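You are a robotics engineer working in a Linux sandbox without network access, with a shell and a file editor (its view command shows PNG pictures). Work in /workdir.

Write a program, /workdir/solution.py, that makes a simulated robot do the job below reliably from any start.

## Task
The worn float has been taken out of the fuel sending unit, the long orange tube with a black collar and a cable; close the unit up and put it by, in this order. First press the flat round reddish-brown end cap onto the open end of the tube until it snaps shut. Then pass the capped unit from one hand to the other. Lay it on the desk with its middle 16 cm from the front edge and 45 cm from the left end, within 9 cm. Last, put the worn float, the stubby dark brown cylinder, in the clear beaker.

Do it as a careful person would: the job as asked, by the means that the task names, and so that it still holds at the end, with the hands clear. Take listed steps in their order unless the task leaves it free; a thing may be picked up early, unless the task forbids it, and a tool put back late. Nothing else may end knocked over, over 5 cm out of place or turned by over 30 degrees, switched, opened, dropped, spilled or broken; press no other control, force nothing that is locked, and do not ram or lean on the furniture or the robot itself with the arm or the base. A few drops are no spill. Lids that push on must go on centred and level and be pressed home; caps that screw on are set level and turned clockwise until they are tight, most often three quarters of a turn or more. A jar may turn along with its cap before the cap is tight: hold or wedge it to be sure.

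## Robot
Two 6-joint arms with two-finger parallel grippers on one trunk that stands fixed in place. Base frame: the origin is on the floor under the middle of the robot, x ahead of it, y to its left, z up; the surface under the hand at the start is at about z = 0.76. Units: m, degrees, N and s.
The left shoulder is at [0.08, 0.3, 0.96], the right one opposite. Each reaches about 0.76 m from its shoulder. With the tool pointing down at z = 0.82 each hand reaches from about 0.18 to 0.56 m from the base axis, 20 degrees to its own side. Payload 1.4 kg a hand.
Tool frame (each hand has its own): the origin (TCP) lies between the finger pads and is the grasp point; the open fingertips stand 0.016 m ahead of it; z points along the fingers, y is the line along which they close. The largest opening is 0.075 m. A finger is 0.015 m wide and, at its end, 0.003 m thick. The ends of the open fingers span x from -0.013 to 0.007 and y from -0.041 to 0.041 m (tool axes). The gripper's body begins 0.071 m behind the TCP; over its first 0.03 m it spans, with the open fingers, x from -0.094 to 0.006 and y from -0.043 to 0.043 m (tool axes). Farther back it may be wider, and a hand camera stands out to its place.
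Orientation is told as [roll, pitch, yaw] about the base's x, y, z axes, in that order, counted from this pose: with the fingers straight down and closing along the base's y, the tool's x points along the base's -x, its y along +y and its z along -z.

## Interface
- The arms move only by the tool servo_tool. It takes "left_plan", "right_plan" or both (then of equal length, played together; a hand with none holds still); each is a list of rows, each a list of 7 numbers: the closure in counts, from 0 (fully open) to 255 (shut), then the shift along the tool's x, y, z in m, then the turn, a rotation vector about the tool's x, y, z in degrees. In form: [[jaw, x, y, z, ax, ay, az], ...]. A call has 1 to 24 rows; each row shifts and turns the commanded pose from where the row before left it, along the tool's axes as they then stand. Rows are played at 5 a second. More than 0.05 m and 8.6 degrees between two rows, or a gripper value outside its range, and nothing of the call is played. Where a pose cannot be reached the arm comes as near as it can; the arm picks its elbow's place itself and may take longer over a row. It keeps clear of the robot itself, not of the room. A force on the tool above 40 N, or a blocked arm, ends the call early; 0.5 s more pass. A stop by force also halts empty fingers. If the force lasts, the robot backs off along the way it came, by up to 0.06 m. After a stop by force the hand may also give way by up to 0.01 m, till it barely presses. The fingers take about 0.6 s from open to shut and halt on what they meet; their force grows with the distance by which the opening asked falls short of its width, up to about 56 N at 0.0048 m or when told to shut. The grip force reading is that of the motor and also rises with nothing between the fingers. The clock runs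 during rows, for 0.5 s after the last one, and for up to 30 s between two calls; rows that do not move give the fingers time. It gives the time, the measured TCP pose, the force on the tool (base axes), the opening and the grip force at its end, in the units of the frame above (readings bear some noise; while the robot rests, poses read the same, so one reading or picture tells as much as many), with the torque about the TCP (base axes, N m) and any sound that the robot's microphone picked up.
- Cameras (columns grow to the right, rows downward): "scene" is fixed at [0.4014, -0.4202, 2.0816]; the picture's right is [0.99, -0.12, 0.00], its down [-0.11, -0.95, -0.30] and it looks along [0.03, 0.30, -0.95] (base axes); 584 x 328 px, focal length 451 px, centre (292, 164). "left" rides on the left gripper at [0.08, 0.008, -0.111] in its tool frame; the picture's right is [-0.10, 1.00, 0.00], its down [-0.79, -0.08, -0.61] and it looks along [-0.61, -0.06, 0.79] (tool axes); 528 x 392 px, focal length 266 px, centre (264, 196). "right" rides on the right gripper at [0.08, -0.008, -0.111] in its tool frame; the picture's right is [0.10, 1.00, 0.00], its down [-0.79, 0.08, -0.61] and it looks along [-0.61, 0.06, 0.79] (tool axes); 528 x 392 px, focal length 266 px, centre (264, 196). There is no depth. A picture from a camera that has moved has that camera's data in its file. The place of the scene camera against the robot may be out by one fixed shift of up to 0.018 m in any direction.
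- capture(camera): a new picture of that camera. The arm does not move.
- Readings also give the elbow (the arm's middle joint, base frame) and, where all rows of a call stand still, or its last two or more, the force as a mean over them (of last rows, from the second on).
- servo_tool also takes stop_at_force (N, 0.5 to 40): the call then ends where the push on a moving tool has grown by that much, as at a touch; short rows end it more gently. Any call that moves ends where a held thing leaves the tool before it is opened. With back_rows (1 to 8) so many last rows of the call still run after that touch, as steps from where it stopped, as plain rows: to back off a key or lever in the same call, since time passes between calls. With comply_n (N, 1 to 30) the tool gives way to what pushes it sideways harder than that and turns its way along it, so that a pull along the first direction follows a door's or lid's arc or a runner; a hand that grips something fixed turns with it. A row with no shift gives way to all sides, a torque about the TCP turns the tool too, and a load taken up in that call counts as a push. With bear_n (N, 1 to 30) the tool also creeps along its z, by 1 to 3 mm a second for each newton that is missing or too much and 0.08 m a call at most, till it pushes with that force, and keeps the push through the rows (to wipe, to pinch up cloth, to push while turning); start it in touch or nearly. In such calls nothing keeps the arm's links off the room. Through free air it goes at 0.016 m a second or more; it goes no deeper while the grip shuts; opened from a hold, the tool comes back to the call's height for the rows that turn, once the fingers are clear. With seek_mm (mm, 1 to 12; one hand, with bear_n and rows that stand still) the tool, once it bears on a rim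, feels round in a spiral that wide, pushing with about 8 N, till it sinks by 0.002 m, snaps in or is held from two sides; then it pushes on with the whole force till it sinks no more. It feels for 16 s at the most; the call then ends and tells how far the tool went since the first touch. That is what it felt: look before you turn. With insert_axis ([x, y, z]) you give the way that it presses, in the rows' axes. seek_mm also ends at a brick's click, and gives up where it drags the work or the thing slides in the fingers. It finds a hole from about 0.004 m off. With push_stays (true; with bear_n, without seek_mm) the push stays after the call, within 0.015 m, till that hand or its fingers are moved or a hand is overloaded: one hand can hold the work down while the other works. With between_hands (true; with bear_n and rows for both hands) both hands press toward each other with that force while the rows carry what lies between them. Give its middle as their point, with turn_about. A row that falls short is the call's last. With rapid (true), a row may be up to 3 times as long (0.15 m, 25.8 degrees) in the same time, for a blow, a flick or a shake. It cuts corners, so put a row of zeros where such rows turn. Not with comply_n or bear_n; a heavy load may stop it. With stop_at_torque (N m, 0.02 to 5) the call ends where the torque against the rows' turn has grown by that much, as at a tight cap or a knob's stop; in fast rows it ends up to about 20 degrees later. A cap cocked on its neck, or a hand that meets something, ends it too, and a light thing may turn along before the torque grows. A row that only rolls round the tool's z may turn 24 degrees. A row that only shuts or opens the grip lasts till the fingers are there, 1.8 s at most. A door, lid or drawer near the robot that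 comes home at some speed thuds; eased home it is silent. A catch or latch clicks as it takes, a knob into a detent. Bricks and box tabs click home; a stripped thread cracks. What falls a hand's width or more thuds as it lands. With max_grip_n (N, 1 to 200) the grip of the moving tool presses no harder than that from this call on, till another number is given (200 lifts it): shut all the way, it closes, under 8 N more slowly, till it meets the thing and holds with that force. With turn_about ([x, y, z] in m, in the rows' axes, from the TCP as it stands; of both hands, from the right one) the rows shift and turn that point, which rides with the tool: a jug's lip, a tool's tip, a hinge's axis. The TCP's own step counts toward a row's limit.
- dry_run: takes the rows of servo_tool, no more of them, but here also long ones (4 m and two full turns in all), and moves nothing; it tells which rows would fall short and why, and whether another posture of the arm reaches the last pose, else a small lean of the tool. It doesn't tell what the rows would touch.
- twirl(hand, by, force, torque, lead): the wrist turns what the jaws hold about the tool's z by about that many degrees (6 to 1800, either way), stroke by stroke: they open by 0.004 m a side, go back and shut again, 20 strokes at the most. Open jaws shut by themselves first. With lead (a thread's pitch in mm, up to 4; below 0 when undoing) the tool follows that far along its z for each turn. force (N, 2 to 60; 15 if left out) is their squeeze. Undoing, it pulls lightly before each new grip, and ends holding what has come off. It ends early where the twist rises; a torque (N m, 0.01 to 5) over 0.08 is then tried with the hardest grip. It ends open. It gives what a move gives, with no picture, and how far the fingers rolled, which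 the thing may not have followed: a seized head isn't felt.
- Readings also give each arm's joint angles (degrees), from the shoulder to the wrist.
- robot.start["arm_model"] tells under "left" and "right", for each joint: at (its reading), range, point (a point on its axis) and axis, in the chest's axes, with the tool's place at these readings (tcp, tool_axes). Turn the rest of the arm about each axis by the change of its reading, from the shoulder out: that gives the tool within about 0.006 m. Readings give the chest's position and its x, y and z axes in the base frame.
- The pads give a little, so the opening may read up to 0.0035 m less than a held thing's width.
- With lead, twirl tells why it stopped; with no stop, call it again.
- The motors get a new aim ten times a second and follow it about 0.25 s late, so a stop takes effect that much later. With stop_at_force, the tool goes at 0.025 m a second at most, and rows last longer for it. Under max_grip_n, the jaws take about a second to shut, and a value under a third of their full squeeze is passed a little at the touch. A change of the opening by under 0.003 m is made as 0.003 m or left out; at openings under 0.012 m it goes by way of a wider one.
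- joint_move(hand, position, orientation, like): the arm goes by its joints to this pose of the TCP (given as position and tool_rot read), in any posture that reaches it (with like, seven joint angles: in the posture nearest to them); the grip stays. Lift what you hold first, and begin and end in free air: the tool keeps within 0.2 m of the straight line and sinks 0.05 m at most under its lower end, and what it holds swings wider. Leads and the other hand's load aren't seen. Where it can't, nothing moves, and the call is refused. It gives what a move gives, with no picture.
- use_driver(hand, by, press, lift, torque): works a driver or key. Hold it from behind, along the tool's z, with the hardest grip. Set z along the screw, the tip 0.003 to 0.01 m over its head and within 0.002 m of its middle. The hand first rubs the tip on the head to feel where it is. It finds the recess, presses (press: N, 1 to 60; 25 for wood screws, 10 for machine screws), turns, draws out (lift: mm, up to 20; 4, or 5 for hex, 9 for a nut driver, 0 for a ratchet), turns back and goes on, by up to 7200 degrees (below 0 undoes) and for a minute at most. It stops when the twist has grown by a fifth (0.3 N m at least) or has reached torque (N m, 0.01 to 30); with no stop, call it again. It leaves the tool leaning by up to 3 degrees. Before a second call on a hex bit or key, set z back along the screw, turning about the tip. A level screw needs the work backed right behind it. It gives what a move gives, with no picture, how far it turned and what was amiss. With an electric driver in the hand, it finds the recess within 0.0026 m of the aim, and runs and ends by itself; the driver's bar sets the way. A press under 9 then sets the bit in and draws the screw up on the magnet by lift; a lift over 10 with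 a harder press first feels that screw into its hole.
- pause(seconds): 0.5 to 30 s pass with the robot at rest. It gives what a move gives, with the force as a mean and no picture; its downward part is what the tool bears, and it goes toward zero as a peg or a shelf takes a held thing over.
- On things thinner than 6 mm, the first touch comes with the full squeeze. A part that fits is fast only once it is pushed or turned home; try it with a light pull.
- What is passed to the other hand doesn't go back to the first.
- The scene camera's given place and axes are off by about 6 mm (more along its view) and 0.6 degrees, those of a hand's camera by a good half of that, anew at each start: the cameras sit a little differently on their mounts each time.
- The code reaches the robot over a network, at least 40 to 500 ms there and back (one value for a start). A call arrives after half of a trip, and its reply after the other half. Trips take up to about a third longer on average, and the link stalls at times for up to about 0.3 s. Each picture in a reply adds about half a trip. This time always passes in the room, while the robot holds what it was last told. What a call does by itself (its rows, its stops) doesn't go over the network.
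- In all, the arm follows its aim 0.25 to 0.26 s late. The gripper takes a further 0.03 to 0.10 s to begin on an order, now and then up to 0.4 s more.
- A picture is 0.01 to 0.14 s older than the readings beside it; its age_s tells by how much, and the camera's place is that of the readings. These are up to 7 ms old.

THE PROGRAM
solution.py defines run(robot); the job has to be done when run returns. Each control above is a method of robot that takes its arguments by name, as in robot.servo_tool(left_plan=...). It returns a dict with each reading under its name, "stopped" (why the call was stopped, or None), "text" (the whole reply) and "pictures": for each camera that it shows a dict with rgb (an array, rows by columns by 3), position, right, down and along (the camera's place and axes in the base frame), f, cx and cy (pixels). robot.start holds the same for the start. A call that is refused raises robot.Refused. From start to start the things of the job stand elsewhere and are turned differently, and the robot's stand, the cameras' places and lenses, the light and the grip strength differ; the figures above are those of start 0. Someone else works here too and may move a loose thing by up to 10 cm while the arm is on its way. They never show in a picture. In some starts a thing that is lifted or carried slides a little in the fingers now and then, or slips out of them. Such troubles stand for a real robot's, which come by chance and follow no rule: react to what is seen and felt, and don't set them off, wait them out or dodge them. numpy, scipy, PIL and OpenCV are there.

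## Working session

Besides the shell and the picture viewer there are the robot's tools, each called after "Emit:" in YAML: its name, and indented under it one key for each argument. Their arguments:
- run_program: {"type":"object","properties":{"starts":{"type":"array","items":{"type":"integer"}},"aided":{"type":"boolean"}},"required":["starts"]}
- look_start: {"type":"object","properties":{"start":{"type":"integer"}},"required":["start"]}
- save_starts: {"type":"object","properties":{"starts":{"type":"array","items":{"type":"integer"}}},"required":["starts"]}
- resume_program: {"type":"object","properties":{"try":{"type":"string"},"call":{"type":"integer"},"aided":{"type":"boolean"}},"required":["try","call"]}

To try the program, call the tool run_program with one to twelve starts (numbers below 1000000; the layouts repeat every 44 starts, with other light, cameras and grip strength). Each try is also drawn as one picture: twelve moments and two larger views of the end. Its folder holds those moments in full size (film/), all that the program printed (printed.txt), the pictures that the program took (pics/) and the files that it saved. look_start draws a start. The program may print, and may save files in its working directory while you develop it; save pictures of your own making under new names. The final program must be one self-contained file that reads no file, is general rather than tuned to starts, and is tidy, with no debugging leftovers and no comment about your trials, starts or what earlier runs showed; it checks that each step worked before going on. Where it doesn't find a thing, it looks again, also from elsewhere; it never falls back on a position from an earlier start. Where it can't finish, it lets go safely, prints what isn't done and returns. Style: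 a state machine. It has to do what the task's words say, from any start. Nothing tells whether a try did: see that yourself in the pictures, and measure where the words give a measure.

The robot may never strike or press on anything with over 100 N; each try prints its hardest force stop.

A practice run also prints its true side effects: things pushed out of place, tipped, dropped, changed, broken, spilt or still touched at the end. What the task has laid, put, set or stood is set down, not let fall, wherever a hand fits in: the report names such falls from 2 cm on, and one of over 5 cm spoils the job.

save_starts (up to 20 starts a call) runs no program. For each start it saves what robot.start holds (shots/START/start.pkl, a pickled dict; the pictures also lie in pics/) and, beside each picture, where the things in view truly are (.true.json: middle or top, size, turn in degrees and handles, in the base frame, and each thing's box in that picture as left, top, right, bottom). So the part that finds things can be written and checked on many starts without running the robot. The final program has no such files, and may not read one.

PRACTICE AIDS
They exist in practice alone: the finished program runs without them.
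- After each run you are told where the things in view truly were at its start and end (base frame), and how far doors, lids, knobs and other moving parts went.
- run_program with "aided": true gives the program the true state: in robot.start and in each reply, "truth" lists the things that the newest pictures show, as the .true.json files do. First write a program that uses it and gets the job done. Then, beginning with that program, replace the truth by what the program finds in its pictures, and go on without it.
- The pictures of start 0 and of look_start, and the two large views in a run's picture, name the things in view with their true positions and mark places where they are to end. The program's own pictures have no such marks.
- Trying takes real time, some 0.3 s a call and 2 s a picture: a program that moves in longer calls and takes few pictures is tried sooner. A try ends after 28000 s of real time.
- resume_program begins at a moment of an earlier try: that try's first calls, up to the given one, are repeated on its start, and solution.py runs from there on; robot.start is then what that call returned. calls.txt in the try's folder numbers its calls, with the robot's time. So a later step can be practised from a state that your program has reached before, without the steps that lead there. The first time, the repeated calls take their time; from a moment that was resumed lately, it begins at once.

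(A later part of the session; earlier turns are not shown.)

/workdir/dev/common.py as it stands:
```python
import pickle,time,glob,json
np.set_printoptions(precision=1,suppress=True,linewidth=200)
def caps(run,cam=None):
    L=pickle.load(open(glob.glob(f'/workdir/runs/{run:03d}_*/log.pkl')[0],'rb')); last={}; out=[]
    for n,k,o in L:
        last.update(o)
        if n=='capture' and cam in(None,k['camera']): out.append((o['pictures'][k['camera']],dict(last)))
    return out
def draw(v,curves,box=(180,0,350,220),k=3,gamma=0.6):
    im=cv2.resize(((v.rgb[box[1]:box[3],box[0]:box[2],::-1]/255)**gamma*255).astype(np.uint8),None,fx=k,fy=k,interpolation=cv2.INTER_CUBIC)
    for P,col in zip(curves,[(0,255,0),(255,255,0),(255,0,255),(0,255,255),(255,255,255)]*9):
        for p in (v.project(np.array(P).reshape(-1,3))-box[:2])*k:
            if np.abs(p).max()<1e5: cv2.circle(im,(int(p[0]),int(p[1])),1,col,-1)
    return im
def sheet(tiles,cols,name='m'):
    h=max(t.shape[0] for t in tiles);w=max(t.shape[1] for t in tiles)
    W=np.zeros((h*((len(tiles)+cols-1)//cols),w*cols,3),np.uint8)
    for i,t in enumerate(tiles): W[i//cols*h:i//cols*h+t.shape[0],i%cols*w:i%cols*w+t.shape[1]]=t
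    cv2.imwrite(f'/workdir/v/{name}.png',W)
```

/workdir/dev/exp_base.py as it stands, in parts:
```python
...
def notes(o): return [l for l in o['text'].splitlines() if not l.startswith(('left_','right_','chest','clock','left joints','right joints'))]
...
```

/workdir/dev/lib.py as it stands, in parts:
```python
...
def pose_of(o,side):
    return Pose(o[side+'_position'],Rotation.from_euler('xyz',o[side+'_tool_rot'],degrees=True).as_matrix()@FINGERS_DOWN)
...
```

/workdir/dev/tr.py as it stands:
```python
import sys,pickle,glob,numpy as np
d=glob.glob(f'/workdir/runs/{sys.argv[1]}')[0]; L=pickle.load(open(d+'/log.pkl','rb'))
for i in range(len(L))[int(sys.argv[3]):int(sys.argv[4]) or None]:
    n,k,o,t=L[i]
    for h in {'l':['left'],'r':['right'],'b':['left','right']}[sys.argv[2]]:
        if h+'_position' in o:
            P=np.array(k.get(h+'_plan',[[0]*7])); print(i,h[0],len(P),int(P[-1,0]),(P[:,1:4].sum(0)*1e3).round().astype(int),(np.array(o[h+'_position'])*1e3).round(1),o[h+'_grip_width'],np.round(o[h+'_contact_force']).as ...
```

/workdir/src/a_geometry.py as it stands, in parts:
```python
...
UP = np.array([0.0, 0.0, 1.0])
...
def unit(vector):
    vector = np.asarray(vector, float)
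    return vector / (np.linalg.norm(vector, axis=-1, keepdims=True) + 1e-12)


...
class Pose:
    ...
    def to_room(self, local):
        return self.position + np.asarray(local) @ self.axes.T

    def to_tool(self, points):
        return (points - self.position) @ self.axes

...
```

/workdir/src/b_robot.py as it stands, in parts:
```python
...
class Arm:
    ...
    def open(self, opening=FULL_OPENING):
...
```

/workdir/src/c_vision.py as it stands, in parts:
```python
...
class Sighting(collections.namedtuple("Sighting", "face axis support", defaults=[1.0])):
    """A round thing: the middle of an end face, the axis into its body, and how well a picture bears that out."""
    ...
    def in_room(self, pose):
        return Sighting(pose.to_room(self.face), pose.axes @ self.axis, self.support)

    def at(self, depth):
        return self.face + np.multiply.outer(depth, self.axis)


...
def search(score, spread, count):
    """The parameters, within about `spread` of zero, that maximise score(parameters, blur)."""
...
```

Emit:
run_program:
  starts: [1,2,16,9]

```text
start 1: the program ran to its end; ended at 263 s after 170 calls; force stops 0; side effects: none; picture: runs/045_start1/film.png
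truly, at the start (base frame, m): fuel sending unit middle [0.453, 0.257, 0.794], turned -153.0 degrees; desk front top [0.491, -0.248, 0.76], turned -84.0 degrees; old sender float middle [0.39, -0.015, 0.775], turned 118.0 degrees; lab beaker middle [0.429, -0.192, 0.807], turned -131.0 degrees; sender connector middle [0.36, 0.208, 0.767], turned 73.0 degrees; connector latch middle [0.344, 0.197, 0.767], turned to -0.0 degrees (shut 0.0, open 14.0); sender cable middle [0.522, 0.181, 0.782]; sender end cap middle [0.465, 0.0, 0.765], turned -84.0 degrees; keyboard tray middle [0.567, -0.12, 0.648], slid to 0.0 (shut 0.0, open 0.28); fuse holder cap middle [0.729, -0.196, 0.821], turned -84.0 degrees; tester switch middle [0.725, -0.155, 0.814], turned to -10.0 degrees (shut -10.0, open 10.0); test probe middle [0.627, 0.029, 0.768], turned 114.0 degrees; one amp fuse middle [0.754, -0.261, 0.767], turned -89.0 degrees; fuse dish middle [0.756, -0.286, 0.77], turned -84.0 degrees; one amp fuse middle [0.759, -0.273, 0.767], turned -84.0 degrees; test probe middle [0.653, 0.023, 0.768], turned 109.0 degrees
truly, at the end (base frame, m): fuel sending unit middle [0.511, 0.16, 0.795], turned 106.0 degrees; desk front top [0.491, -0.248, 0.76], turned -84.0 degrees; old sender float middle [0.433, -0.193, 0.779], turned 81.0 degrees; lab beaker middle [0.429, -0.194, 0.807], turned -132.0 degrees; sender end cap middle [0.314, 0.156, 0.782], turned -88.0 degrees
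truly, parts that move: connector latch turns from 0 (shut) to 14 (open) degrees: -0 at the start, -0 to -0 on the way, -0 at the end; keyboard tray slides from 0 (shut) to 280 (open) mm: 0 at the start, 0 to 0 on the way, 0 at the end; tester switch turns from -10 (shut) to 10 (open) degrees: -10 at the start, -10 to -10 on the way, -10 at the end; multimeter dial turns from 0 (shut) to 135 (open) degrees: 0 at the start, 0 to 0 on the way, 0 at the end; caliper slider slides from 0 (shut) to 150 (open) mm: 0 at the start, 0 to 0 on the way, 0 at the end; caliper lock screw turns from 0 (shut) to 180 (open) degrees: 0 at the start, 0 to 0 on the way, 0 at the end; fuel gauge needle turns from 0 (shut) to 100 (open) degrees: -0 at the start, -0 to -0 on the way, -0 at the end
lay_unit: a move was stopped (injected slip at z 0.944)
take_float: a move was stopped (injected slip at z 0.838)

start 2: the program ran to its end; ended at 505 s after 330 calls; force stops 0; side effects: sender on the floor; sender/cap on the floor; sender connector on the floor; sender was dropped, not set down; picture: runs/045_start2/film.png
truly, at the start (base frame, m): fuel sending unit middle [0.444, 0.119, 0.794], turned -165.0 degrees; desk front top [0.381, -0.384, 0.76], turned -96.0 degrees; old sender float middle [0.321, -0.155, 0.775], turned 13.0 degrees; lab beaker middle [0.492, -0.364, 0.807], turned 54.0 degrees; sender end cap middle [0.406, -0.135, 0.765], turned -96.0 degrees; tester switch middle [0.629, -0.339, 0.814], turned to -10.0 degrees (shut -10.0, open 10.0); sender connector middle [0.343, 0.089, 0.767], turned 61.0 degrees; fuse holder cap middle [0.625, -0.38, 0.821], turned -96.0 degrees; test probe middle [0.57, -0.139, 0.768], turned 102.0 degrees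; fuel gauge tester middle [0.658, -0.331, 0.795], turned -96.0 degrees; test probe middle [0.595, -0.15, 0.768], turned 98.0 degrees; sender cable middle [0.497, 0.031, 0.782]; fuse dish middle [0.634, -0.474, 0.77], turned -96.0 degrees; tester battery middle [0.705, -0.29, 0.796], turned -96.0 degrees; black lead plug middle [0.67, -0.109, 0.797], turned -76.0 degrees; multimeter dial middle [0.723, -0.111, 0.801], turned to 0.0 degrees (shut 0.0, open 135.0)
truly, at the end (base frame, m): fuel sending unit middle [0.375, -0.199, 0.045], turned 17.0 degrees; desk front top [0.381, -0.384, 0.76], turned -96.0 degrees; old sender float middle [0.378, -0.162, 0.775], turned -17.0 degrees; lab beaker middle [0.492, -0.364, 0.807], turned 54.0 degrees
truly, parts that move: tester switch turns from -10 (shut) to 10 (open) degrees: -10 at the start, -10 to -10 on the way, -10 at the end; multimeter dial turns from 0 (shut) to 135 (open) degrees: 0 at the start, 0 to 0 on the way, 0 at the end; connector latch turns from 0 (shut) to 14 (open) degrees: -0 at the start, -0 to -0 on the way, -0 at the end; caliper slider slides from 0 (shut) to 150 (open) mm: 0 at the start, 0 to 0 on the way, 0 at the end
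press_cap: the cap did not snap shut
press_cap: the cap did not snap shut
press_cap: the cap did not snap shut
lay_unit: a move was stopped (injected slip at z 0.955)
take_unit: the unit is nowhere within the right hand's reach
take_unit: the unit is nowhere within the right hand's reach
take_unit: the unit is nowhere within the right hand's reach
take_unit: the unit is nowhere within the right hand's reach
take_unit: the unit is nowhere within the right hand's reach
take_unit: the unit is nowhere within the right hand's reach
take_unit: the unit is nowhere within the right hand's reach
take_unit: the unit is nowhere within the right hand's reach
Not done: lay the unit at its place
Not done: put the float in the beaker

start 16: the program ran to its end; ended at 305 s after 195 calls; force stops 0; side effects: none; picture: runs/045_start16/film.png
truly, at the start (base frame, m): fuel sending unit middle [0.412, 0.196, 0.794], turned -155.0 degrees; desk front top [0.436, -0.311, 0.76], turned -86.0 degrees; old sender float middle [0.492, -0.116, 0.775], turned 26.0 degrees; lab beaker middle [0.494, -0.293, 0.807], turned -81.0 degrees; sender connector middle [0.317, 0.149, 0.767], turned 71.0 degrees; sender cable middle [0.479, 0.118, 0.782]; sender end cap middle [0.417, -0.061, 0.765], turned -86.0 degrees; fuse holder cap middle [0.675, -0.265, 0.821], turned -86.0 degrees; tester switch middle [0.672, -0.224, 0.814], turned to -10.0 degrees (shut -10.0, open 10.0); fuel gauge tester middle [0.7, -0.211, 0.795], turned -86.0 degrees; fuse dish middle [0.7, -0.356, 0.77], turned -86.0 degrees; test probe middle [0.58, -0.037, 0.768], turned 112.0 degrees; test probe middle [0.606, -0.044, 0.768], turned 108.0 degrees; tester battery middle [0.739, -0.162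, 0.796], turned -86.0 degrees; black lead plug middle [0.673, 0.01, 0.797], turned -66.0 degrees; red lead plug middle [0.693, -0.02, 0.797], turned -66.0 degrees
truly, at the end (base frame, m): fuel sending unit middle [0.453, 0.041, 0.795], turned 122.0 degrees; desk front top [0.436, -0.311, 0.76], turned -86.0 degrees; old sender float middle [0.501, -0.301, 0.78], turned -101.0 degrees; lab beaker middle [0.494, -0.295, 0.807], turned -82.0 degrees
truly, parts that move: tester switch turns from -10 (shut) to 10 (open) degrees: -10 at the start, -10 to -10 on the way, -10 at the end; multimeter dial turns from 0 (shut) to 135 (open) degrees: 0 at the start, 0 to 0 on the way, 0 at the end; connector latch turns from 0 (shut) to 14 (open) degrees: -0 at the start, -0 to -0 on the way, -0 at the end; fuel gauge needle turns from 0 (shut) to 100 (open) degrees: -0 at the start, -0 to -0 on the way, -0 at the end; caliper slider slides from 0 (shut) to 150 (open) mm: 0 at the start, 0 to 0 on the way, 0 at the end; caliper case lid turns from 0 (shut) to 115 (open) degrees: -0 at the start, -0 to -0 on the way, -0 at the end
lay_unit: a move was stopped (injected slip at z 0.951)
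check_unit: the unit does not lie at its place
take_float: a move was stopped (injected slip at z 0.874)

start 9: the program ran to its end; ended at 270 s after 206 calls; force stops 0; side effects: none; picture: runs/045_start9/film.png
truly, at the start (base frame, m): fuel sending unit middle [0.413, 0.247, 0.794], turned -152.0 degrees; desk front top [0.461, -0.258, 0.76], turned -83.0 degrees; old sender float middle [0.425, -0.183, 0.775], turned -126.0 degrees; lab beaker middle [0.556, -0.154, 0.807], turned -113.0 degrees; sender connector middle [0.321, 0.196, 0.767], turned 74.0 degrees; sender cable middle [0.484, 0.172, 0.782]; connector latch middle [0.305, 0.184, 0.767], turned to -0.0 degrees (shut 0.0, open 14.0); sender end cap middle [0.431, -0.01, 0.765], turned -83.0 degrees; fuse holder cap middle [0.698, -0.201, 0.821], turned -83.0 degrees; tester switch middle [0.693, -0.16, 0.814], turned to -10.0 degrees (shut -10.0, open 10.0); test probe middle [0.592, 0.022, 0.768], turned 115.0 degrees; one amp fuse middle [0.724, -0.266, 0.767], turned -88.0 degrees; five amp fuse middle [0.727, -0.29, 0.767], turned -78.0 degrees; fuse dish middle [0.727, -0.291, 0.77], turned -83.0 degrees; one amp fuse middle [0.73, -0.277, 0.767], turned -83.0 degrees; smoked five amp fuse middle [0.73, -0.313, 0.767], turned -83.0 degrees
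truly, at the end (base frame, m): fuel sending unit middle [0.45, 0.142, 0.795], turned -154.0 degrees; desk front top [0.461, -0.258, 0.76], turned -83.0 degrees; old sender float middle [0.547, -0.161, 0.779], turned -137.0 degrees; lab beaker middle [0.556, -0.157, 0.807], turned -115.0 degrees; sender end cap middle [0.254, 0.144, 0.781], turned -89.0 degrees
truly, parts that move: connector latch turns from 0 (shut) to 14 (open) degrees: -0 at the start, -0 to -0 on the way, -0 at the end; tester switch turns from -10 (shut) to 10 (open) degrees: -10 at the start, -10 to -10 on the way, -10 at the end; multimeter dial turns from 0 (shut) to 135 (open) degrees: 0 at the start, 0 to 0 on the way, 0 at the end; fuel gauge needle turns from 0 (shut) to 100 (open) degrees: -0 at the start, -0 to -0 on the way, -0 at the end; keyboard tray slides from 0 (shut) to 280 (open) mm: 0 at the start, 0 to 0 on the way, 0 at the end
press_cap: the cap did not snap shut
lay_unit: a move was stopped (injected slip at z 0.954)
take_float: a move was stopped (injected slip at z 0.867)
```

```bash
cd /workdir && cat dev/pc.py; python3 dev/pc.py '04[2-5]*' | cut -c1-220
```

```text
exec(open('/workdir/dev/lib.py').read())
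import sys,re
def vec(s): return np.array(s.split(),float)
out=[]
for d in sorted(sum([glob.glob(f'/workdir/runs/{a}') for a in sys.argv[1:]],[])):
    r=d.split('/')[-1]; N=open(d+'/notes.txt').read().splitlines(); V={v.call:v for v in cviews(r)}
    for l in N:
        m=re.search(r' mouth <\[(.*?)\] \[(.*?)\] (.*?)>',l)
        if m and float(m[3])>0.65: mouth=Sighting(vec(m[1])/1e3,unit(vec(m[2])))
        m=re.search(r'cap in right \S+ <\[(.*?)\] \[(.*?)\] (.*?)>',l)
        if m and float(m[3])>0.7: held=Sighting(vec(m[1])/1e3,unit(vec(m[2])))
        m=re.match(r'\[(\d+)\] push 6 ',l)
        if m:
            v=V[int(m[1])]; cap=held.in_room(v.pose); v.hide(CAP.shape.corners(cap)); f=MOUTH.tracked(v,mouth)
            left=unit(np.cross(UP,mouth.axis)); F=np.array([left,np.cross(mouth.axis,left),mouth.axis])
            off=F@(cap.at(0.0098)-f.face)*1e3; ang=np.degrees(F@(cap.axis-f.axis))[:2]
        if ('push' in l and 'snap' in l) or 'did not snap' in l:
            out.append((round(off[0],1),'ok  ' if 'push' in l else 'FAIL',r[:4]+r[9:],v.call,off[1:].round(1),ang.round(1),round(f.support,2)))
for o in sorted(out,key=lambda o:o[0]): print(*o)
-2.7 FAIL 045_2 85 [ 2.5 -4.4] [0.2 0.3] 0.73
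-0.8 FAIL 045_2 110 [-4.9 -2.5] [ 0.1 -0.3] 1.0
-0.7 ok   044_2 114 [-0.9 -2. ] [-0.4 -1.2] 0.98
-0.5 ok   044_3 104 [ 0.3 -3.3] [-0.2 -0.2] 0.9
-0.3 ok   045_2 137 [ 0.5 -4.2] [-0.1 -0.2] 0.88
-0.2 FAIL 044_4 149 [-4.3 -3. ] [-0.6 -2.7] 0.96
-0.1 ok   042_42 54 [ 0.5 -3.2] [-0.3 -0.4] 0.84
-0.1 ok   044_1 140 [ 0.9 -4.8] [-0.1 -1.1] 0.79
-0.1 FAIL 045_2 59 [-2.2 -4.6] [ 0.8 -0.6] 0.75
0.1 ok   042_37 109 [ 0.5 -4.2] [ 0.3 -0.5] 0.88
0.1 ok   045_16 58 [ 0.2 -2.9] [ 0.4 -0.2] 0.89
0.2 ok   042_36 86 [ 0.9 -2.3] [ 0.2 -2.7] 0.86
0.2 FAIL 042_37 80 [-3.  -3.8] [-0.8 -0.9] 1.0
0.2 ok   043_36 59 [-0.1 -3.4] [-0.6 -1.2] 0.89
0.3 ok   042_40 59 [ 0.5 -2.8] [-0.9 -0. ] 0.88
0.3 ok   042_43 76 [ 1.4 -3. ] [-1.5 -4.1] 0.79
0.4 ok   042_38 62 [-0.5 -3.2] [ 0.4 -0.2] 1.0
0.4 ok   042_39 58 [-0.5 -3.4] [-0.3 -1.2] 0.9
0.5 ok   042_30 85 [ 1.  -5.1] [ 0.1 -1. ] 0.74
0.5 ok   042_41 56 [-1.7 -2.1] [-0.7 -0.6] 0.94
0.5 ok   044_4 189 [ 1.3 -3.9] [-0.1 -1.4] 0.9
0.5 ok   045_9 87 [ 1.  -4.4] [ 0.  -1.2] 0.83
0.8 ok   043_38 65 [ 1.4 -2.3] [ 0.  -0.2] 0.97
0.9 ok   042_35 68 [ 1.1 -3.4] [-1.6 -2.1] 0.91
1.2 ok   045_1 59 [ 1.4 -3.5] [ 0.3 -1.7] 0.81
2.0 FAIL 042_30 61 [ 0.8 -3.1] [-0.8 -1.9] 0.72
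2.1 FAIL 045_9 57 [-1.4 -4.1] [ 0.8 -2.6] 0.72
2.5 FAIL 044_1 112 [-5.4 -3.2] [ 0.1 -2.6] 0.98
```

```bash
cd /workdir && awk '/STATE line_up_cap/,/STATE check_cap/' runs/045_start2/notes.txt | grep -v "cap in right" | cut -c1-175 | awk '!/push (12|18|24|27|30)/'
```

```text
[43] STATE line_up_cap
[45] mouth <[386.1 70.1 963.5] [ 0.411 0.741 -0.53 ] 0.92> moved [11. -7.8 5.9] off [10.3 -8.8 75.6] [-1.4 0.5]
[48] mouth <[388. 71.2 964.7] [ 0.43 0.745 -0.51 ] 0.97> moved [-2. -1.2 0.9] off [-3.2 -1.3 30.7] [-1.5 -1.3]
[48] STATE centre_cap
[53] mouth <[385.5 73. 965.2] [ 0.426 0.748 -0.51 ] 0.98> moved [-0.5 3.1 -0. ] off [-0.7 3.8 4. ] [-0.2 -0. ]
[56] mouth <[385.6 73. 965.5] [ 0.427 0.746 -0.511] 0.87> moved [-0.3 -0.1 -0. ] off [ 0.7 -0.5 5.1] [ 0.1 -1.1]
[56] STATE press_cap
[56] trimmed 0.004 [0. 0. 0.]
[57] push 3 [467.7 225.9 852.9] [373.5 53.1 971.5]
[59] push 6 [467.3 225.1 853.4] [373.3 53.1 971.1]
[60] push 9 [467.1 224.7 854. ] [373.4 53.3 971.4]
[62] push 15 [466.1 223.3 854.5] [373.3 53.4 970.7]
[64] push 21 [464.9 222.2 854.8] [373. 53. 968.5]
[68] push 33 [464.2 220.2 856. ] [372.7 53.2 967.5]
[71] SETBACK the cap did not snap shut
[71] STATE line_up_cap
[73] mouth <[386.9 67.8 963.9] [ 0.423 0.747 -0.513] 0.96> moved [ 3.4 -3.7 -2.5] off [ 5.1 -6.3 67.4] [-0.5 -0.1]
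[76] mouth <[385.7 68.7 964.9] [ 0.421 0.75 -0.51 ] 0.98> moved [-1. 1.5 -0.3] off [-3.1 1.3 29.2] [-0.5 -0.2]
[76] STATE centre_cap
[82] mouth <[385. 67.9 963. ] [ 0.417 0.764 -0.493] 0.56> moved [2.2 0.2 0. ] off [ 3.5 -0.1 5.3] [-1.3 0.2]
[82] STATE press_cap
[82] trimmed 0.004 [0. 0. 0.]
[83] push 3 [462.8 221.9 851.7] [374. 49.8 972.6]
[85] push 6 [462.4 221.1 851.9] [373.9 49.9 972.3]
[86] push 9 [462.2 220.6 852.3] [373.7 50. 972.1]
[88] push 15 [462.1 219.6 853.1] [373.5 50.3 971.4]
[90] push 21 [461.5 218.3 853.8] [373.1 50.4 971.2]
[94] push 33 [461.4 216.3 855.1] [373.6 51. 970.4]
[97] SETBACK the cap did not snap shut
[97] STATE line_up_cap
[99] mouth <[382.2 62.6 962.4] [ 0.423 0.749 -0.51 ] 0.94> moved [ 5.7 0.1 -4.8] off [ 7.8 -1.9 64.2] [-0.3 -0.5]
[102] mouth <[380.2 64.9 963.3] [ 0.421 0.751 -0.508] 0.99> moved [-1.2 2.9 0.5] off [-2.9 2.4 29.5] [-0.1 -0.3]
[102] STATE centre_cap
[107] mouth <[380. 65.3 963.8] [ 0.42 0.753 -0.507] 1.00> moved [-0.6 0.4 0. ] off [-1.9 0.2 2.1] [-0. -0.7]
[107] STATE press_cap
[107] trimmed 0.004 [0. 0. 0.]
[108] push 3 [460.8 219.4 851.5] [368.5 44.3 964.9]
[110] push 6 [460.6 218.8 851.9] [368.2 44.5 964.6]
[111] push 9 [460.3 218.1 852.1] [367.9 44.6 964.3]
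[113] push 15 [459.5 216.8 852.9] [367.5 44.8 963.5]
[115] push 21 [459.2 215.7 853.7] [367.2 44.9 963.2]
[119] push 33 [458.3 213.5 854.9] [366.6 45.1 962.3]
[122] SETBACK the cap did not snap shut
[122] STATE line_up_cap
[124] mouth <[379.7 60. 960.3] [ 0.426 0.75 -0.505] 0.96> moved [ 5.4 -2.3 -2.3] off [ 6.7 -3.6 67.6] [-0.6 -0.9]
[127] mouth <[377.6 61.7 961.6] [ 0.424 0.753 -0.504] 0.98> moved [-1.3 2.7 -0.3] off [-1.7 2.5 29.6] [-0.1 -0.3]
[127] STATE centre_cap
[134] mouth <[377.3 60.4 959.5] [ 0.419 0.767 -0.485] 0.60> moved [ 2.4 -0.4 0. ] off [ 3. -0.9 4.6] [-1.3 0.1]
[134] STATE press_cap
[134] trimmed 0.004 [0. 0. 0.]
[135] push 3 [457.8 216.8 850.7] [365.8 42.5 967. ]
[137] push 6 [457.4 216. 850.9] [365.2 42.7 966.4]
[138] push 9 [457. 215.5 851.2] [365. 42.8 966.2]
[140] TEXT ['heard: snap']
[140] push 15 [455.8 213.6 852.6] [364.8 43. 965.9] heard: snap
[142] STATE check_cap
```

```bash
cd /workdir && for r in 044_start4 042_start37 044_start1 045_start9 042_start30; do echo $r; awk '/STATE centre_cap/{c++} c==1' runs/$r/notes.txt | awk '/SETBACK/{exit} !/push (12|18|21|24|27|30)/ && !/STATE|trimmed/' | cut -c1-150; done; python3 dev/show.py 4 190 60 340 210 2.3 045_start2:56,59,69,137 044_start4:146,149,159,189 042_start37:77,80,90,109
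```

```text
044_start4
[139] mouth <[375.3 79.6 976.2] [ 0.438 0.709 -0.553] 0.62> moved [ 1.9 -0.7 -0. ] off [ 3.4 -0.4 4.1] [-1.2 0.8]
[142] mouth <[376.1 78.6 975.7] [ 0.437 0.707 -0.556] 0.71> moved [ 0.7 -1.3 0. ] off [ 0.9 -1.2 3.9] [-1.8 0.8]
[146] mouth <[376. 78.7 975.7] [ 0.438 0.707 -0.555] 0.69> moved [-0.1 0.2 -0. ] off [1.3 0.1 4.1] [-1.8 1.2]
[147] push 3 [467.9 224.4 856.9] [365.5 61.2 984.7]
[149] push 6 [466.4 222.5 858.5] [364.8 61. 983.3]
[150] push 9 [465.8 222.2 858.7] [363.7 61.2 982.5]
[152] push 15 [465. 220.9 859.3] [363.1 61.7 981.9]
[158] push 33 [462.8 217.4 861.4] [361.6 62.5 978.4]
042_start37
[52] mouth <[393.4 72.4 986.4] [ 0.358 0.784 -0.507] 0.78> moved [ 0. 0.6 -0. ] off [2.5 0.5 4.2] [0.2 0.3]
[56] mouth <[394. 70.5 983.8] [ 0.356 0.797 -0.488] 0.64> moved [ 3. -1.4 0. ] off [ 2.6 -1.5 3.6] [-1.8 0.8]
[60] mouth <[394.6 71.4 985.8] [ 0.361 0.786 -0.501] 0.94> moved [-2.3 -0.1 -0. ] off [-1.3 0.4 3.5] [-1.2 0.6]
[64] mouth <[393.9 70.5 983.8] [ 0.355 0.797 -0.488] 0.63> moved [2.3 0.2 0. ] off [3.2 0.7 3.6] [-1.5 1.5]
[66] mouth <[394.5 71.4 985.6] [ 0.361 0.786 -0.501] 1.00> moved [-2.1 -0.1 -0. ] off [-1.4 -0. 3.5] [-1.2 0.6]
[70] mouth <[394.7 70.3 984. ] [ 0.357 0.797 -0.488] 0.71> moved [ 1.8 -0.7 0. ] off [ 2. -0.7 4.4] [-1.7 1.2]
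[74] mouth <[393.6 72. 985.8] [ 0.359 0.788 -0.501] 0.96> moved [-2. 1.8 -0.1] off [-2.8 2.1 3.6] [-1.6 1.4]
[77] mouth <[393.9 72.1 986.3] [ 0.359 0.783 -0.508] 0.98> moved [-0.6 -0.2 0. ] off [0.4 0.3 4.7] [-0.2 0.7]
[78] push 3 [467.8 224.7 854.2] [383.9 53.2 996. ]
[80] push 6 [466.2 222.7 855.6] [383.3 54. 995.7]
[81] push 9 [466.1 222. 856.1] [382.9 54. 994.6]
[83] push 15 [465.3 220.6 856.6] [381.7 54.5 993.2]
[89] push 33 [464.3 216. 858.8] [379.9 55.6 990.7]
044_start1
[106] mouth <[382.4 79.1 965.9] [ 0.435 0.709 -0.556] 0.63> moved [ 1.9 1.1 -0. ] off [3.9 0.5 4.7] [-1.2 -0.7]
[109] mouth <[383.2 79.7 967.1] [ 0.434 0.706 -0.559] 0.87> moved [-1.5 -0.3 -0. ] off [-0.6 -0.7 4.2] [-1.6 -0.9]
[110] push 3 [467.1 225.4 853.8] [369.2 60.8 975. ]
[112] push 6 [466.8 224.5 854.1] [368.7 61. 974.3]
[113] push 9 [466.4 223.8 854.5] [368.4 61.2 974.1]
[115] push 15 [465.7 222.5 855.7] [368.6 61.3 974.2]
[121] push 33 [463.8 218.9 857.7] [368.2 60.9 971.7]
045_start9
[50] mouth <[404.7 72.1 966.5] [ 0.393 0.728 -0.562] 0.66> moved [-0.5 1.1 0. ] off [-0.4 0.7 4.2] [-0.9 -1.1]
[54] mouth <[403.9 71.3 964.9] [ 0.396 0.733 -0.553] 0.68> moved [1.8 0.3 0. ] off [ 2.1 -0. 5. ] [-1.5 -1.3]
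[55] push 3 [465.7 222.3 856.3] [391.9 54.7 977.9]
[57] push 6 [465.5 221.1 856.8] [391.8 54.7 977.4]
[58] push 9 [465.2 220.7 857.2] [391.6 54.7 976.8]
[60] push 15 [464.7 218.7 857.9] [391.6 54.2 975. ]
[66] push 33 [463.4 214.4 860.3] [390.5 54.2 972.5]
042_start30
[55] mouth <[392.3 74.3 971.3] [ 0.365 0.743 -0.561] 0.77> moved [3. 0. 0.] off [ 2.6 -0.1 4. ] [-0.3 1.6]
[58] mouth <[391.3 72.5 968.3] [ 0.37 0.749 -0.55 ] 0.55> moved [3.6 0.1 0. ] off [ 4.5 -0.1 3.5] [-1.5 1.4]
[59] push 3 [468.6 227.6 855.1] [381.8 57.3 981. ]
[61] push 6 [468. 226.8 855.7] [381.3 57.2 980.9]
[62] push 9 [467.4 226. 856.4] [380.7 57.7 980.6]
[64] push 15 [466.7 224.4 857.1] [379.2 58.3 979.8]
[70] push 33 [464.7 221.3 859.6] [377. 59.6 977.3]
```

View /workdir/v/m.png

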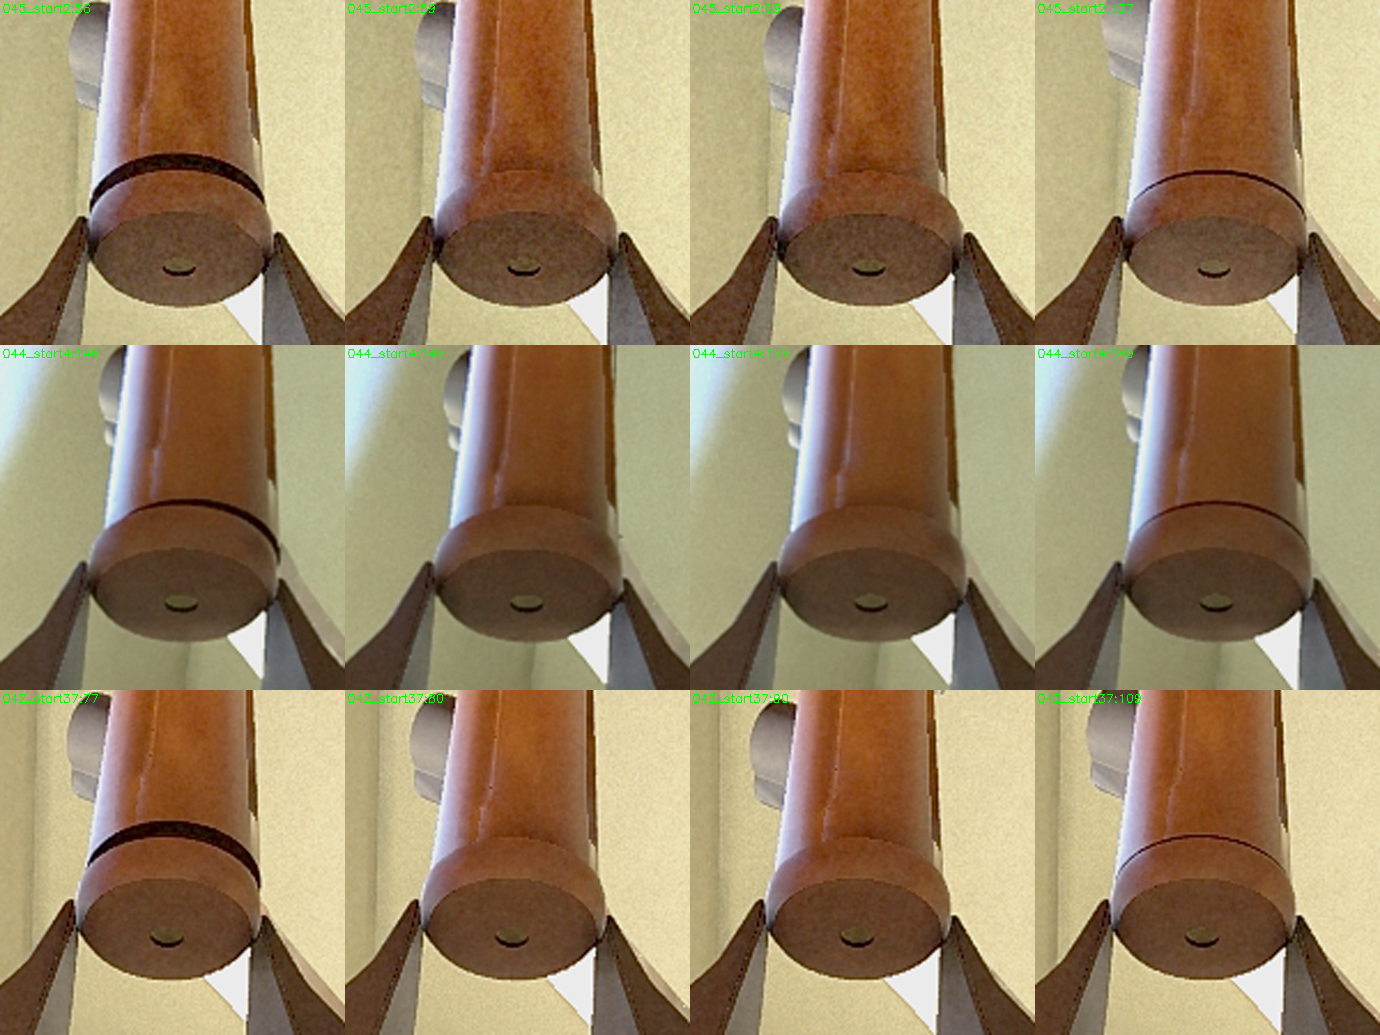

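```bash
cd /workdir && cat > dev/pv.py <<'E'
exec(open('/workdir/dev/lib.py').read())
import sys,re
def vec(s): return np.array(s.split(),float)
out=[]
for d in sorted(sum([glob.glob(f'/workdir/runs/{a}') for a in sys.argv[1:]],[])):
    r=d.split('/')[-1]; N=open(d+'/notes.txt').read().splitlines(); L=pickle.load(open(d+'/log.pkl','rb'))
    def pose(c,side='right'):
        while side+'_position' not in L[c][2]: c-=1
        return pose_of(L[c][2],side)
    for l in N:
        if 'STATE' in l: st=l.split()[-1]
        m=re.search(r' mouth <\[(.*?)\] \[(.*?)\] (.*?)>',l)
        if m:
            s=Sighting(vec(m[1])/1e3,unit(vec(m[2])),float(m[3]))
            if st=='line_up_cap': A=s; B=None; C=None
            else:
                C=s
                if s.support>0.84: B=s
        m=re.search(r'cap in right \S+ <\[(.*?)\] \[(.*?)\] (.*?)>',l)
        if m and float(m[3])>0.7: held=Sighting(vec(m[1])/1e3,unit(vec(m[2])))
        m=re.match(r'\[(\d+)\] (trimmed|push 6 )',l)
        if m and m[2]=='trimmed': c0=int(m[1])
        if m and m[2]!='trimmed': c6=int(m[1])
        if ('push' in l and 'snap' in l) or 'did not snap' in l:
            left=unit(np.cross(UP,A.axis)); F=np.array([left,np.cross(A.axis,left),A.axis]); cap=held.in_room(pose(c0)).at(0.0098)
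            o=lambda S:(F@(cap-S.face)*1e3).round(1) if S else None
            dr=F@(held.in_room(pose(c6)).at(0.0098)-cap)*1e3; dl=F@(pose(c6,'left').to_room(pose(c0,'left').to_tool(A.face))-A.face)*1e3
            out.append((o(A)[1],'ok  ' if 'push' in l else 'FAIL',r[:4]+r[9:],'A',o(A),'B',o(B),'C',o(C),C.support,'capmv',dr.round(1),'mouthmv',dl.round(1)))
for o in sorted(out,key=lambda o:o[0]): print(*o[1:])
E
python3 dev/pv.py '04[1-5]*'
```

```text
ok   042_36 A [ -1.1 -11.8  -2.6] B [ 0.6 -2.9 -2.6] C [ 0.7 -0.8 -2.6] 0.79 capmv [1.  0.2 0.3] mouthmv [ 1.   3.1 -4.3]
ok   042_43 A [-4.6 -5.5 -3.1] B [-0.  -0.7 -3.2] C [-0.  -0.7 -3.2] 0.98 capmv [ 2.3 -0.2  0.2] mouthmv [ 1.6  1.4 -5.3]
FAIL 042_30 A [ 0.2 -2.1 -3.5] B None C [ 0.1  4.6 -3.4] 0.55 capmv [ 1.5 -1.3  0.4] mouthmv [ 0.2  4.1 -5.2]
ok   044_2 A [-1.4 -2.1 -2.9] B [-0.8 -2.5 -2.9] C [ 0.8  2.5 -3. ] 0.56 capmv [ 1.5 -1.3  0.9] mouthmv [ 1.3  2.  -4.2]
FAIL 045_2 A [ 0.2 -1.4 -2.2] B [-0.1 -2.  -2.1] C [-0.1 -2.  -2.1] 1.0 capmv [ 0.5 -2.7 -0.4] mouthmv [ 0.3  2.2 -4.4]
ok   043_36 A [-0.9 -1.2 -4.1] B None C [-0.1  1.1 -4.2] 0.69 capmv [ 0.6 -2.   0.8] mouthmv [ 1.3  3.1 -4.4]
FAIL 044_4 A [-1.8 -1.2 -4. ] B None C [ 0.   1.4 -4. ] 0.69 capmv [ 1.1 -4.1  1. ] mouthmv [ 0.9  4.3 -6.8]
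ok   042_35 A [-3.5 -1.  -4. ] B [-1.5 -1.1 -4. ] C [-0.7  1.  -4. ] 0.71 capmv [ 2.  -0.6  0.6] mouthmv [ 0.8  1.9 -5. ]
ok   042_39 A [ 0.1 -1.  -4.2] B None C [-0.3  1.8 -4.2] 0.82 capmv [ 1.2 -1.7  0.8] mouthmv [ 1.2  3.4 -6.2]
FAIL 044_1 A [ 1.4 -0.9 -4.2] B [ 0.6 -0.6 -4.2] C [ 0.6 -0.6 -4.2] 0.87 capmv [ 1.6 -3.8  1.1] mouthmv [ 0.3  2.9 -5.8]
ok   042_40 A [-0.4 -0.3 -3.7] B None C [-1.4  1.3 -3.7] 0.57 capmv [2.3 0.7 0.9] mouthmv [ 0.2  3.2 -5.3]
ok   042_38 A [ 2.2  0.  -3.6] B [-0.   0.8 -3.6] C [-0.   0.8 -3.6] 0.98 capmv [ 0.4 -2.7  0.3] mouthmv [ 0.9  3.3 -4. ]
ok   043_38 A [ 1.   0.  -4.3] B [-0.4  1.1 -4.3] C [-0.4  1.1 -4.3] 0.97 capmv [ 1.3 -1.9  2. ] mouthmv [ 0.6  2.4 -4.7]
ok   045_1 A [ 1.3 -0.  -4. ] B None C [ 0.1  1.8 -4. ] 0.71 capmv [ 1.5 -1.2  0.5] mouthmv [ 0.3  1.4 -4.6]
FAIL 042_37 A [-0.3  0.3 -4.7] B [-0.3  0.4 -4.7] C [-0.3  0.4 -4.7] 0.98 capmv [ 2.2 -1.2  0.9] mouthmv [ 0.6  6.  -6.8]
ok   044_1 A [-1.2  0.4 -5.2] B None C [ 0.3  1.3 -5.3] 0.78 capmv [1.8 0.2 0.5] mouthmv [ 0.6  1.3 -4.5]
ok   042_41 A [-0.4  0.5 -4.5] B None C [ 0.9  4.1 -4.4] 0.45 capmv [ 0.9 -3.5  2.3] mouthmv [-0.1  1.5 -3.4]
ok   045_16 A [ 1.3  0.6 -4. ] B [-0.3  1.  -4. ] C [-0.3  1.  -4. ] 0.98 capmv [ 1.1 -0.8  1.1] mouthmv [ 1.1  3.  -5.1]
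ok   045_2 A [ 0.5  0.6 -4.6] B None C [ 0.9  3.  -4.6] 0.6 capmv [ 1.  -0.8  0.4] mouthmv [ 0.9  2.1 -4.8]
ok   044_3 A [ 0.3  0.8 -4.2] B [-0.4  0.9 -4.1] C [-0.4  0.9 -4.1] 0.97 capmv [ 1.4 -1.6  0.8] mouthmv [ 1.6  2.6 -5.6]
FAIL 045_9 A [ 1.3  0.8 -4.9] B None C [-0.1  2.2 -4.9] 0.68 capmv [ 3.1 -1.9  0.8] mouthmv [ 0.1  4.9 -7.7]
ok   041_33 A [ 0.1  0.9 -3.9] B [ 0.3  1.1 -4. ] C [ 0.3  1.1 -4. ] 0.97 capmv [ 1.  -0.9  0.7] mouthmv [ 2.   2.4 -5.2]
ok   042_42 A [ 0.   1.  -4.6] B None C [-0.4  2.1 -4.6] 0.78 capmv [ 1.5 -1.   1.4] mouthmv [ 0.8  4.6 -4.3]
ok   044_4 A [-1.2  1.  -4.7] B None C [-0.   3.2 -4.7] 0.67 capmv [ 2.2 -1.   0.8] mouthmv [ 0.5  1.5 -4.2]
ok   042_30 A [-0.   1.1 -5.2] B None C [ 0.4  2.1 -5.2] 0.84 capmv [ 1.2 -0.5  0. ] mouthmv [ 0.6  2.2 -4.4]
FAIL 045_2 A [ 0.3  1.3 -5.2] B None C [ 0.1  3.4 -5.3] 0.56 capmv [1.  0.5 0.8] mouthmv [ 1.2  2.4 -6.9]
FAIL 045_2 A [ 3.4  1.6 -5.1] B [ 0.4  0.7 -5. ] C [ 0.4  0.7 -5. ] 0.87 capmv [ 0.5 -0.9  0.5] mouthmv [-0.3  6.2 -7.3]
ok   042_37 A [ 0.7  2.3 -5.5] B None C [ 0.2  2.1 -5.5] 0.78 capmv [ 1.2 -1.9  1.2] mouthmv [ 0.6  2.  -5. ]
ok   045_9 A [ 1.   2.8 -5.4] B None C [ 0.3  3.6 -5.4] 0.7 capmv [ 1.4 -1.8  0.9] mouthmv [ 0.1  1.3 -4.7]
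```

```bash
cd /workdir && awk '/STATE line_up_cap/,/STATE press_cap/' runs/042_start36/notes.txt | grep " mouth " | cut -c1-150;  python3 dev/tr.py 042_start36 b 45 84 | awk 'NR%8<3 && NR%8>0' | cut -c1-130; python3 dev/show.py 4 190 40 340 210 2.2 042_start36:$(grep " mouth " runs/042_start36/notes.txt | sed 's/\[\([0-9]*\)\].*/\1/' | sed -n '2,9p' | paste -sd,)
```

```text
[43] mouth <[366.6 87.3 997.7] [ 0.464 0.756 -0.462] 0.84> moved [-20.4 17.8 -8.5] off [-19.8 17.2 60.3] [-5.5 -1.3]
[46] mouth <[364. 84.5 997.2] [ 0.473 0.766 -0.435] 0.88> moved [ 2.3 0.7 -3.1] off [ 1.7 0.5 25.5] [-1.5 0. ]
[53] mouth <[363.5 84.3 996.3] [ 0.478 0.761 -0.438] 0.95> moved [1. 0.4 0. ] off [-1.3 0.2 3.7] [-0.5 -0.9]
[57] mouth <[363.6 82.8 993.9] [ 0.484 0.755 -0.443] 0.81> moved [ 2.7 -0.9 0. ] off [ 2.6 -0.6 3.9] [ 0. -1.2]
[61] mouth <[363.2 82.8 993.4] [ 0.482 0.755 -0.444] 0.84> moved [0.5 0.3 0. ] off [ 2.5 -0.8 3.5] [-0.1 -1.3]
[65] mouth <[362.9 82.9 993.1] [ 0.484 0.755 -0.442] 0.83> moved [0.3 0.3 0. ] off [ 2.4 -0.3 3.5] [-0.6 -1.3]
[69] mouth <[363.3 82.2 992.4] [ 0.484 0.755 -0.442] 0.81> moved [ 0.9 -0.7 0. ] off [2.4 0. 4. ] [-0.7 -1.1]
[73] mouth <[363.1 81. 990. ] [ 0.485 0.757 -0.438] 0.85> moved [ 2.6 -0.5 0.1] off [ 2. -2.5 3.6] [-1.6 -1.6]
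[77] mouth <[363.4 80.3 989.2] [ 0.48 0.754 -0.448] 0.89> moved [ 1. -0.7 0. ] off [ 0.2 -0.6 2.9] [-1.8 -0.9]
[80] mouth <[363. 79.5 987.3] [ 0.486 0.76 -0.431] 0.79> moved [ 2.1 -0.1 0.1] off [ 2.3 -0.3 3.2] [-2.9 -1. ]
45 l 1 0 [0 0 0] [470.4 230.7 851.8] 0.0429 [-1  0  1] [-6 48 75 65 62 57]
45 r 1 255 [-15   0   1] [ 342.6   48.7 1017. ] 0.0433 [ 0 -1 -2] [ 47  -4 138 -36  79  -2]
50 l 1 0 [0 0 0] [470.2 230.8 851.3] 0.0429 [-1  0  0] [-6 48 75 65 62 57]
50 r 1 255 [-10   0  -2] [ 351.2   63.5 1002.9] 0.0433 [-2 -1 -3] [ 47   2 137 -41  79  -1]
55 l 1 0 [0 0 0] [470.2 230.8 851.4] 0.0429 [0 0 2] [-6 48 75 65 62 57]
55 r 1 255 [-2  0  0] [ 351.6   64.1 1003.6] 0.0433 [ 0 -1 -2] [ 48   2 137 -41  79  -1]
60 l 1 0 [0 0 0] [470.3 230.7 851.7] 0.0429 [-1 -1  0] [-6 48 75 65 62 57]
60 r 1 255 [2 2 0] [ 351.3   64.5 1003.6] 0.0433 [ 1 -1 -1] [ 48   2 137 -41  79  -1]
66 l 1 0 [0 0 0] [470.3 230.7 851.6] 0.0429 [-1 -1  0] [-6 48 75 65 62 57]
66 r 1 255 [ 2 -1  0] [ 351.7   63.8 1003. ] 0.0433 [ 0  0 -2] [ 48   2 136 -40  79  -1]
71 l 1 0 [0 0 0] [470.3 231.3 850.5] 0.0429 [0 0 0] [-6 48 75 65 62 56]
71 r 1 255 [-2  0  0] [351.4  62.5 999.9] 0.0433 [ 0  0 -2] [ 47   2 136 -39  79  -1]
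76 l 1 0 [0 0 0] [470.2 231.5 849.6] 0.0429 [-1  0  0] [-6 48 75 65 63 56]
76 r 1 255 [1 1 0] [351.5  61.7 997.7] 0.0433 [ 1  0 -1] [ 47   2 136 -38  79  -1]
82 l 1 0 [0 0 0] [470.3 231.6 849.4] 0.0429 [0 0 0] [-6 48 75 64 63 57]
82 r 1 255 [1 0 0] [352.2  60.  995.3] 0.0433 [ 2  3 -2] [ 47   2 136 -38  80  -1]
```

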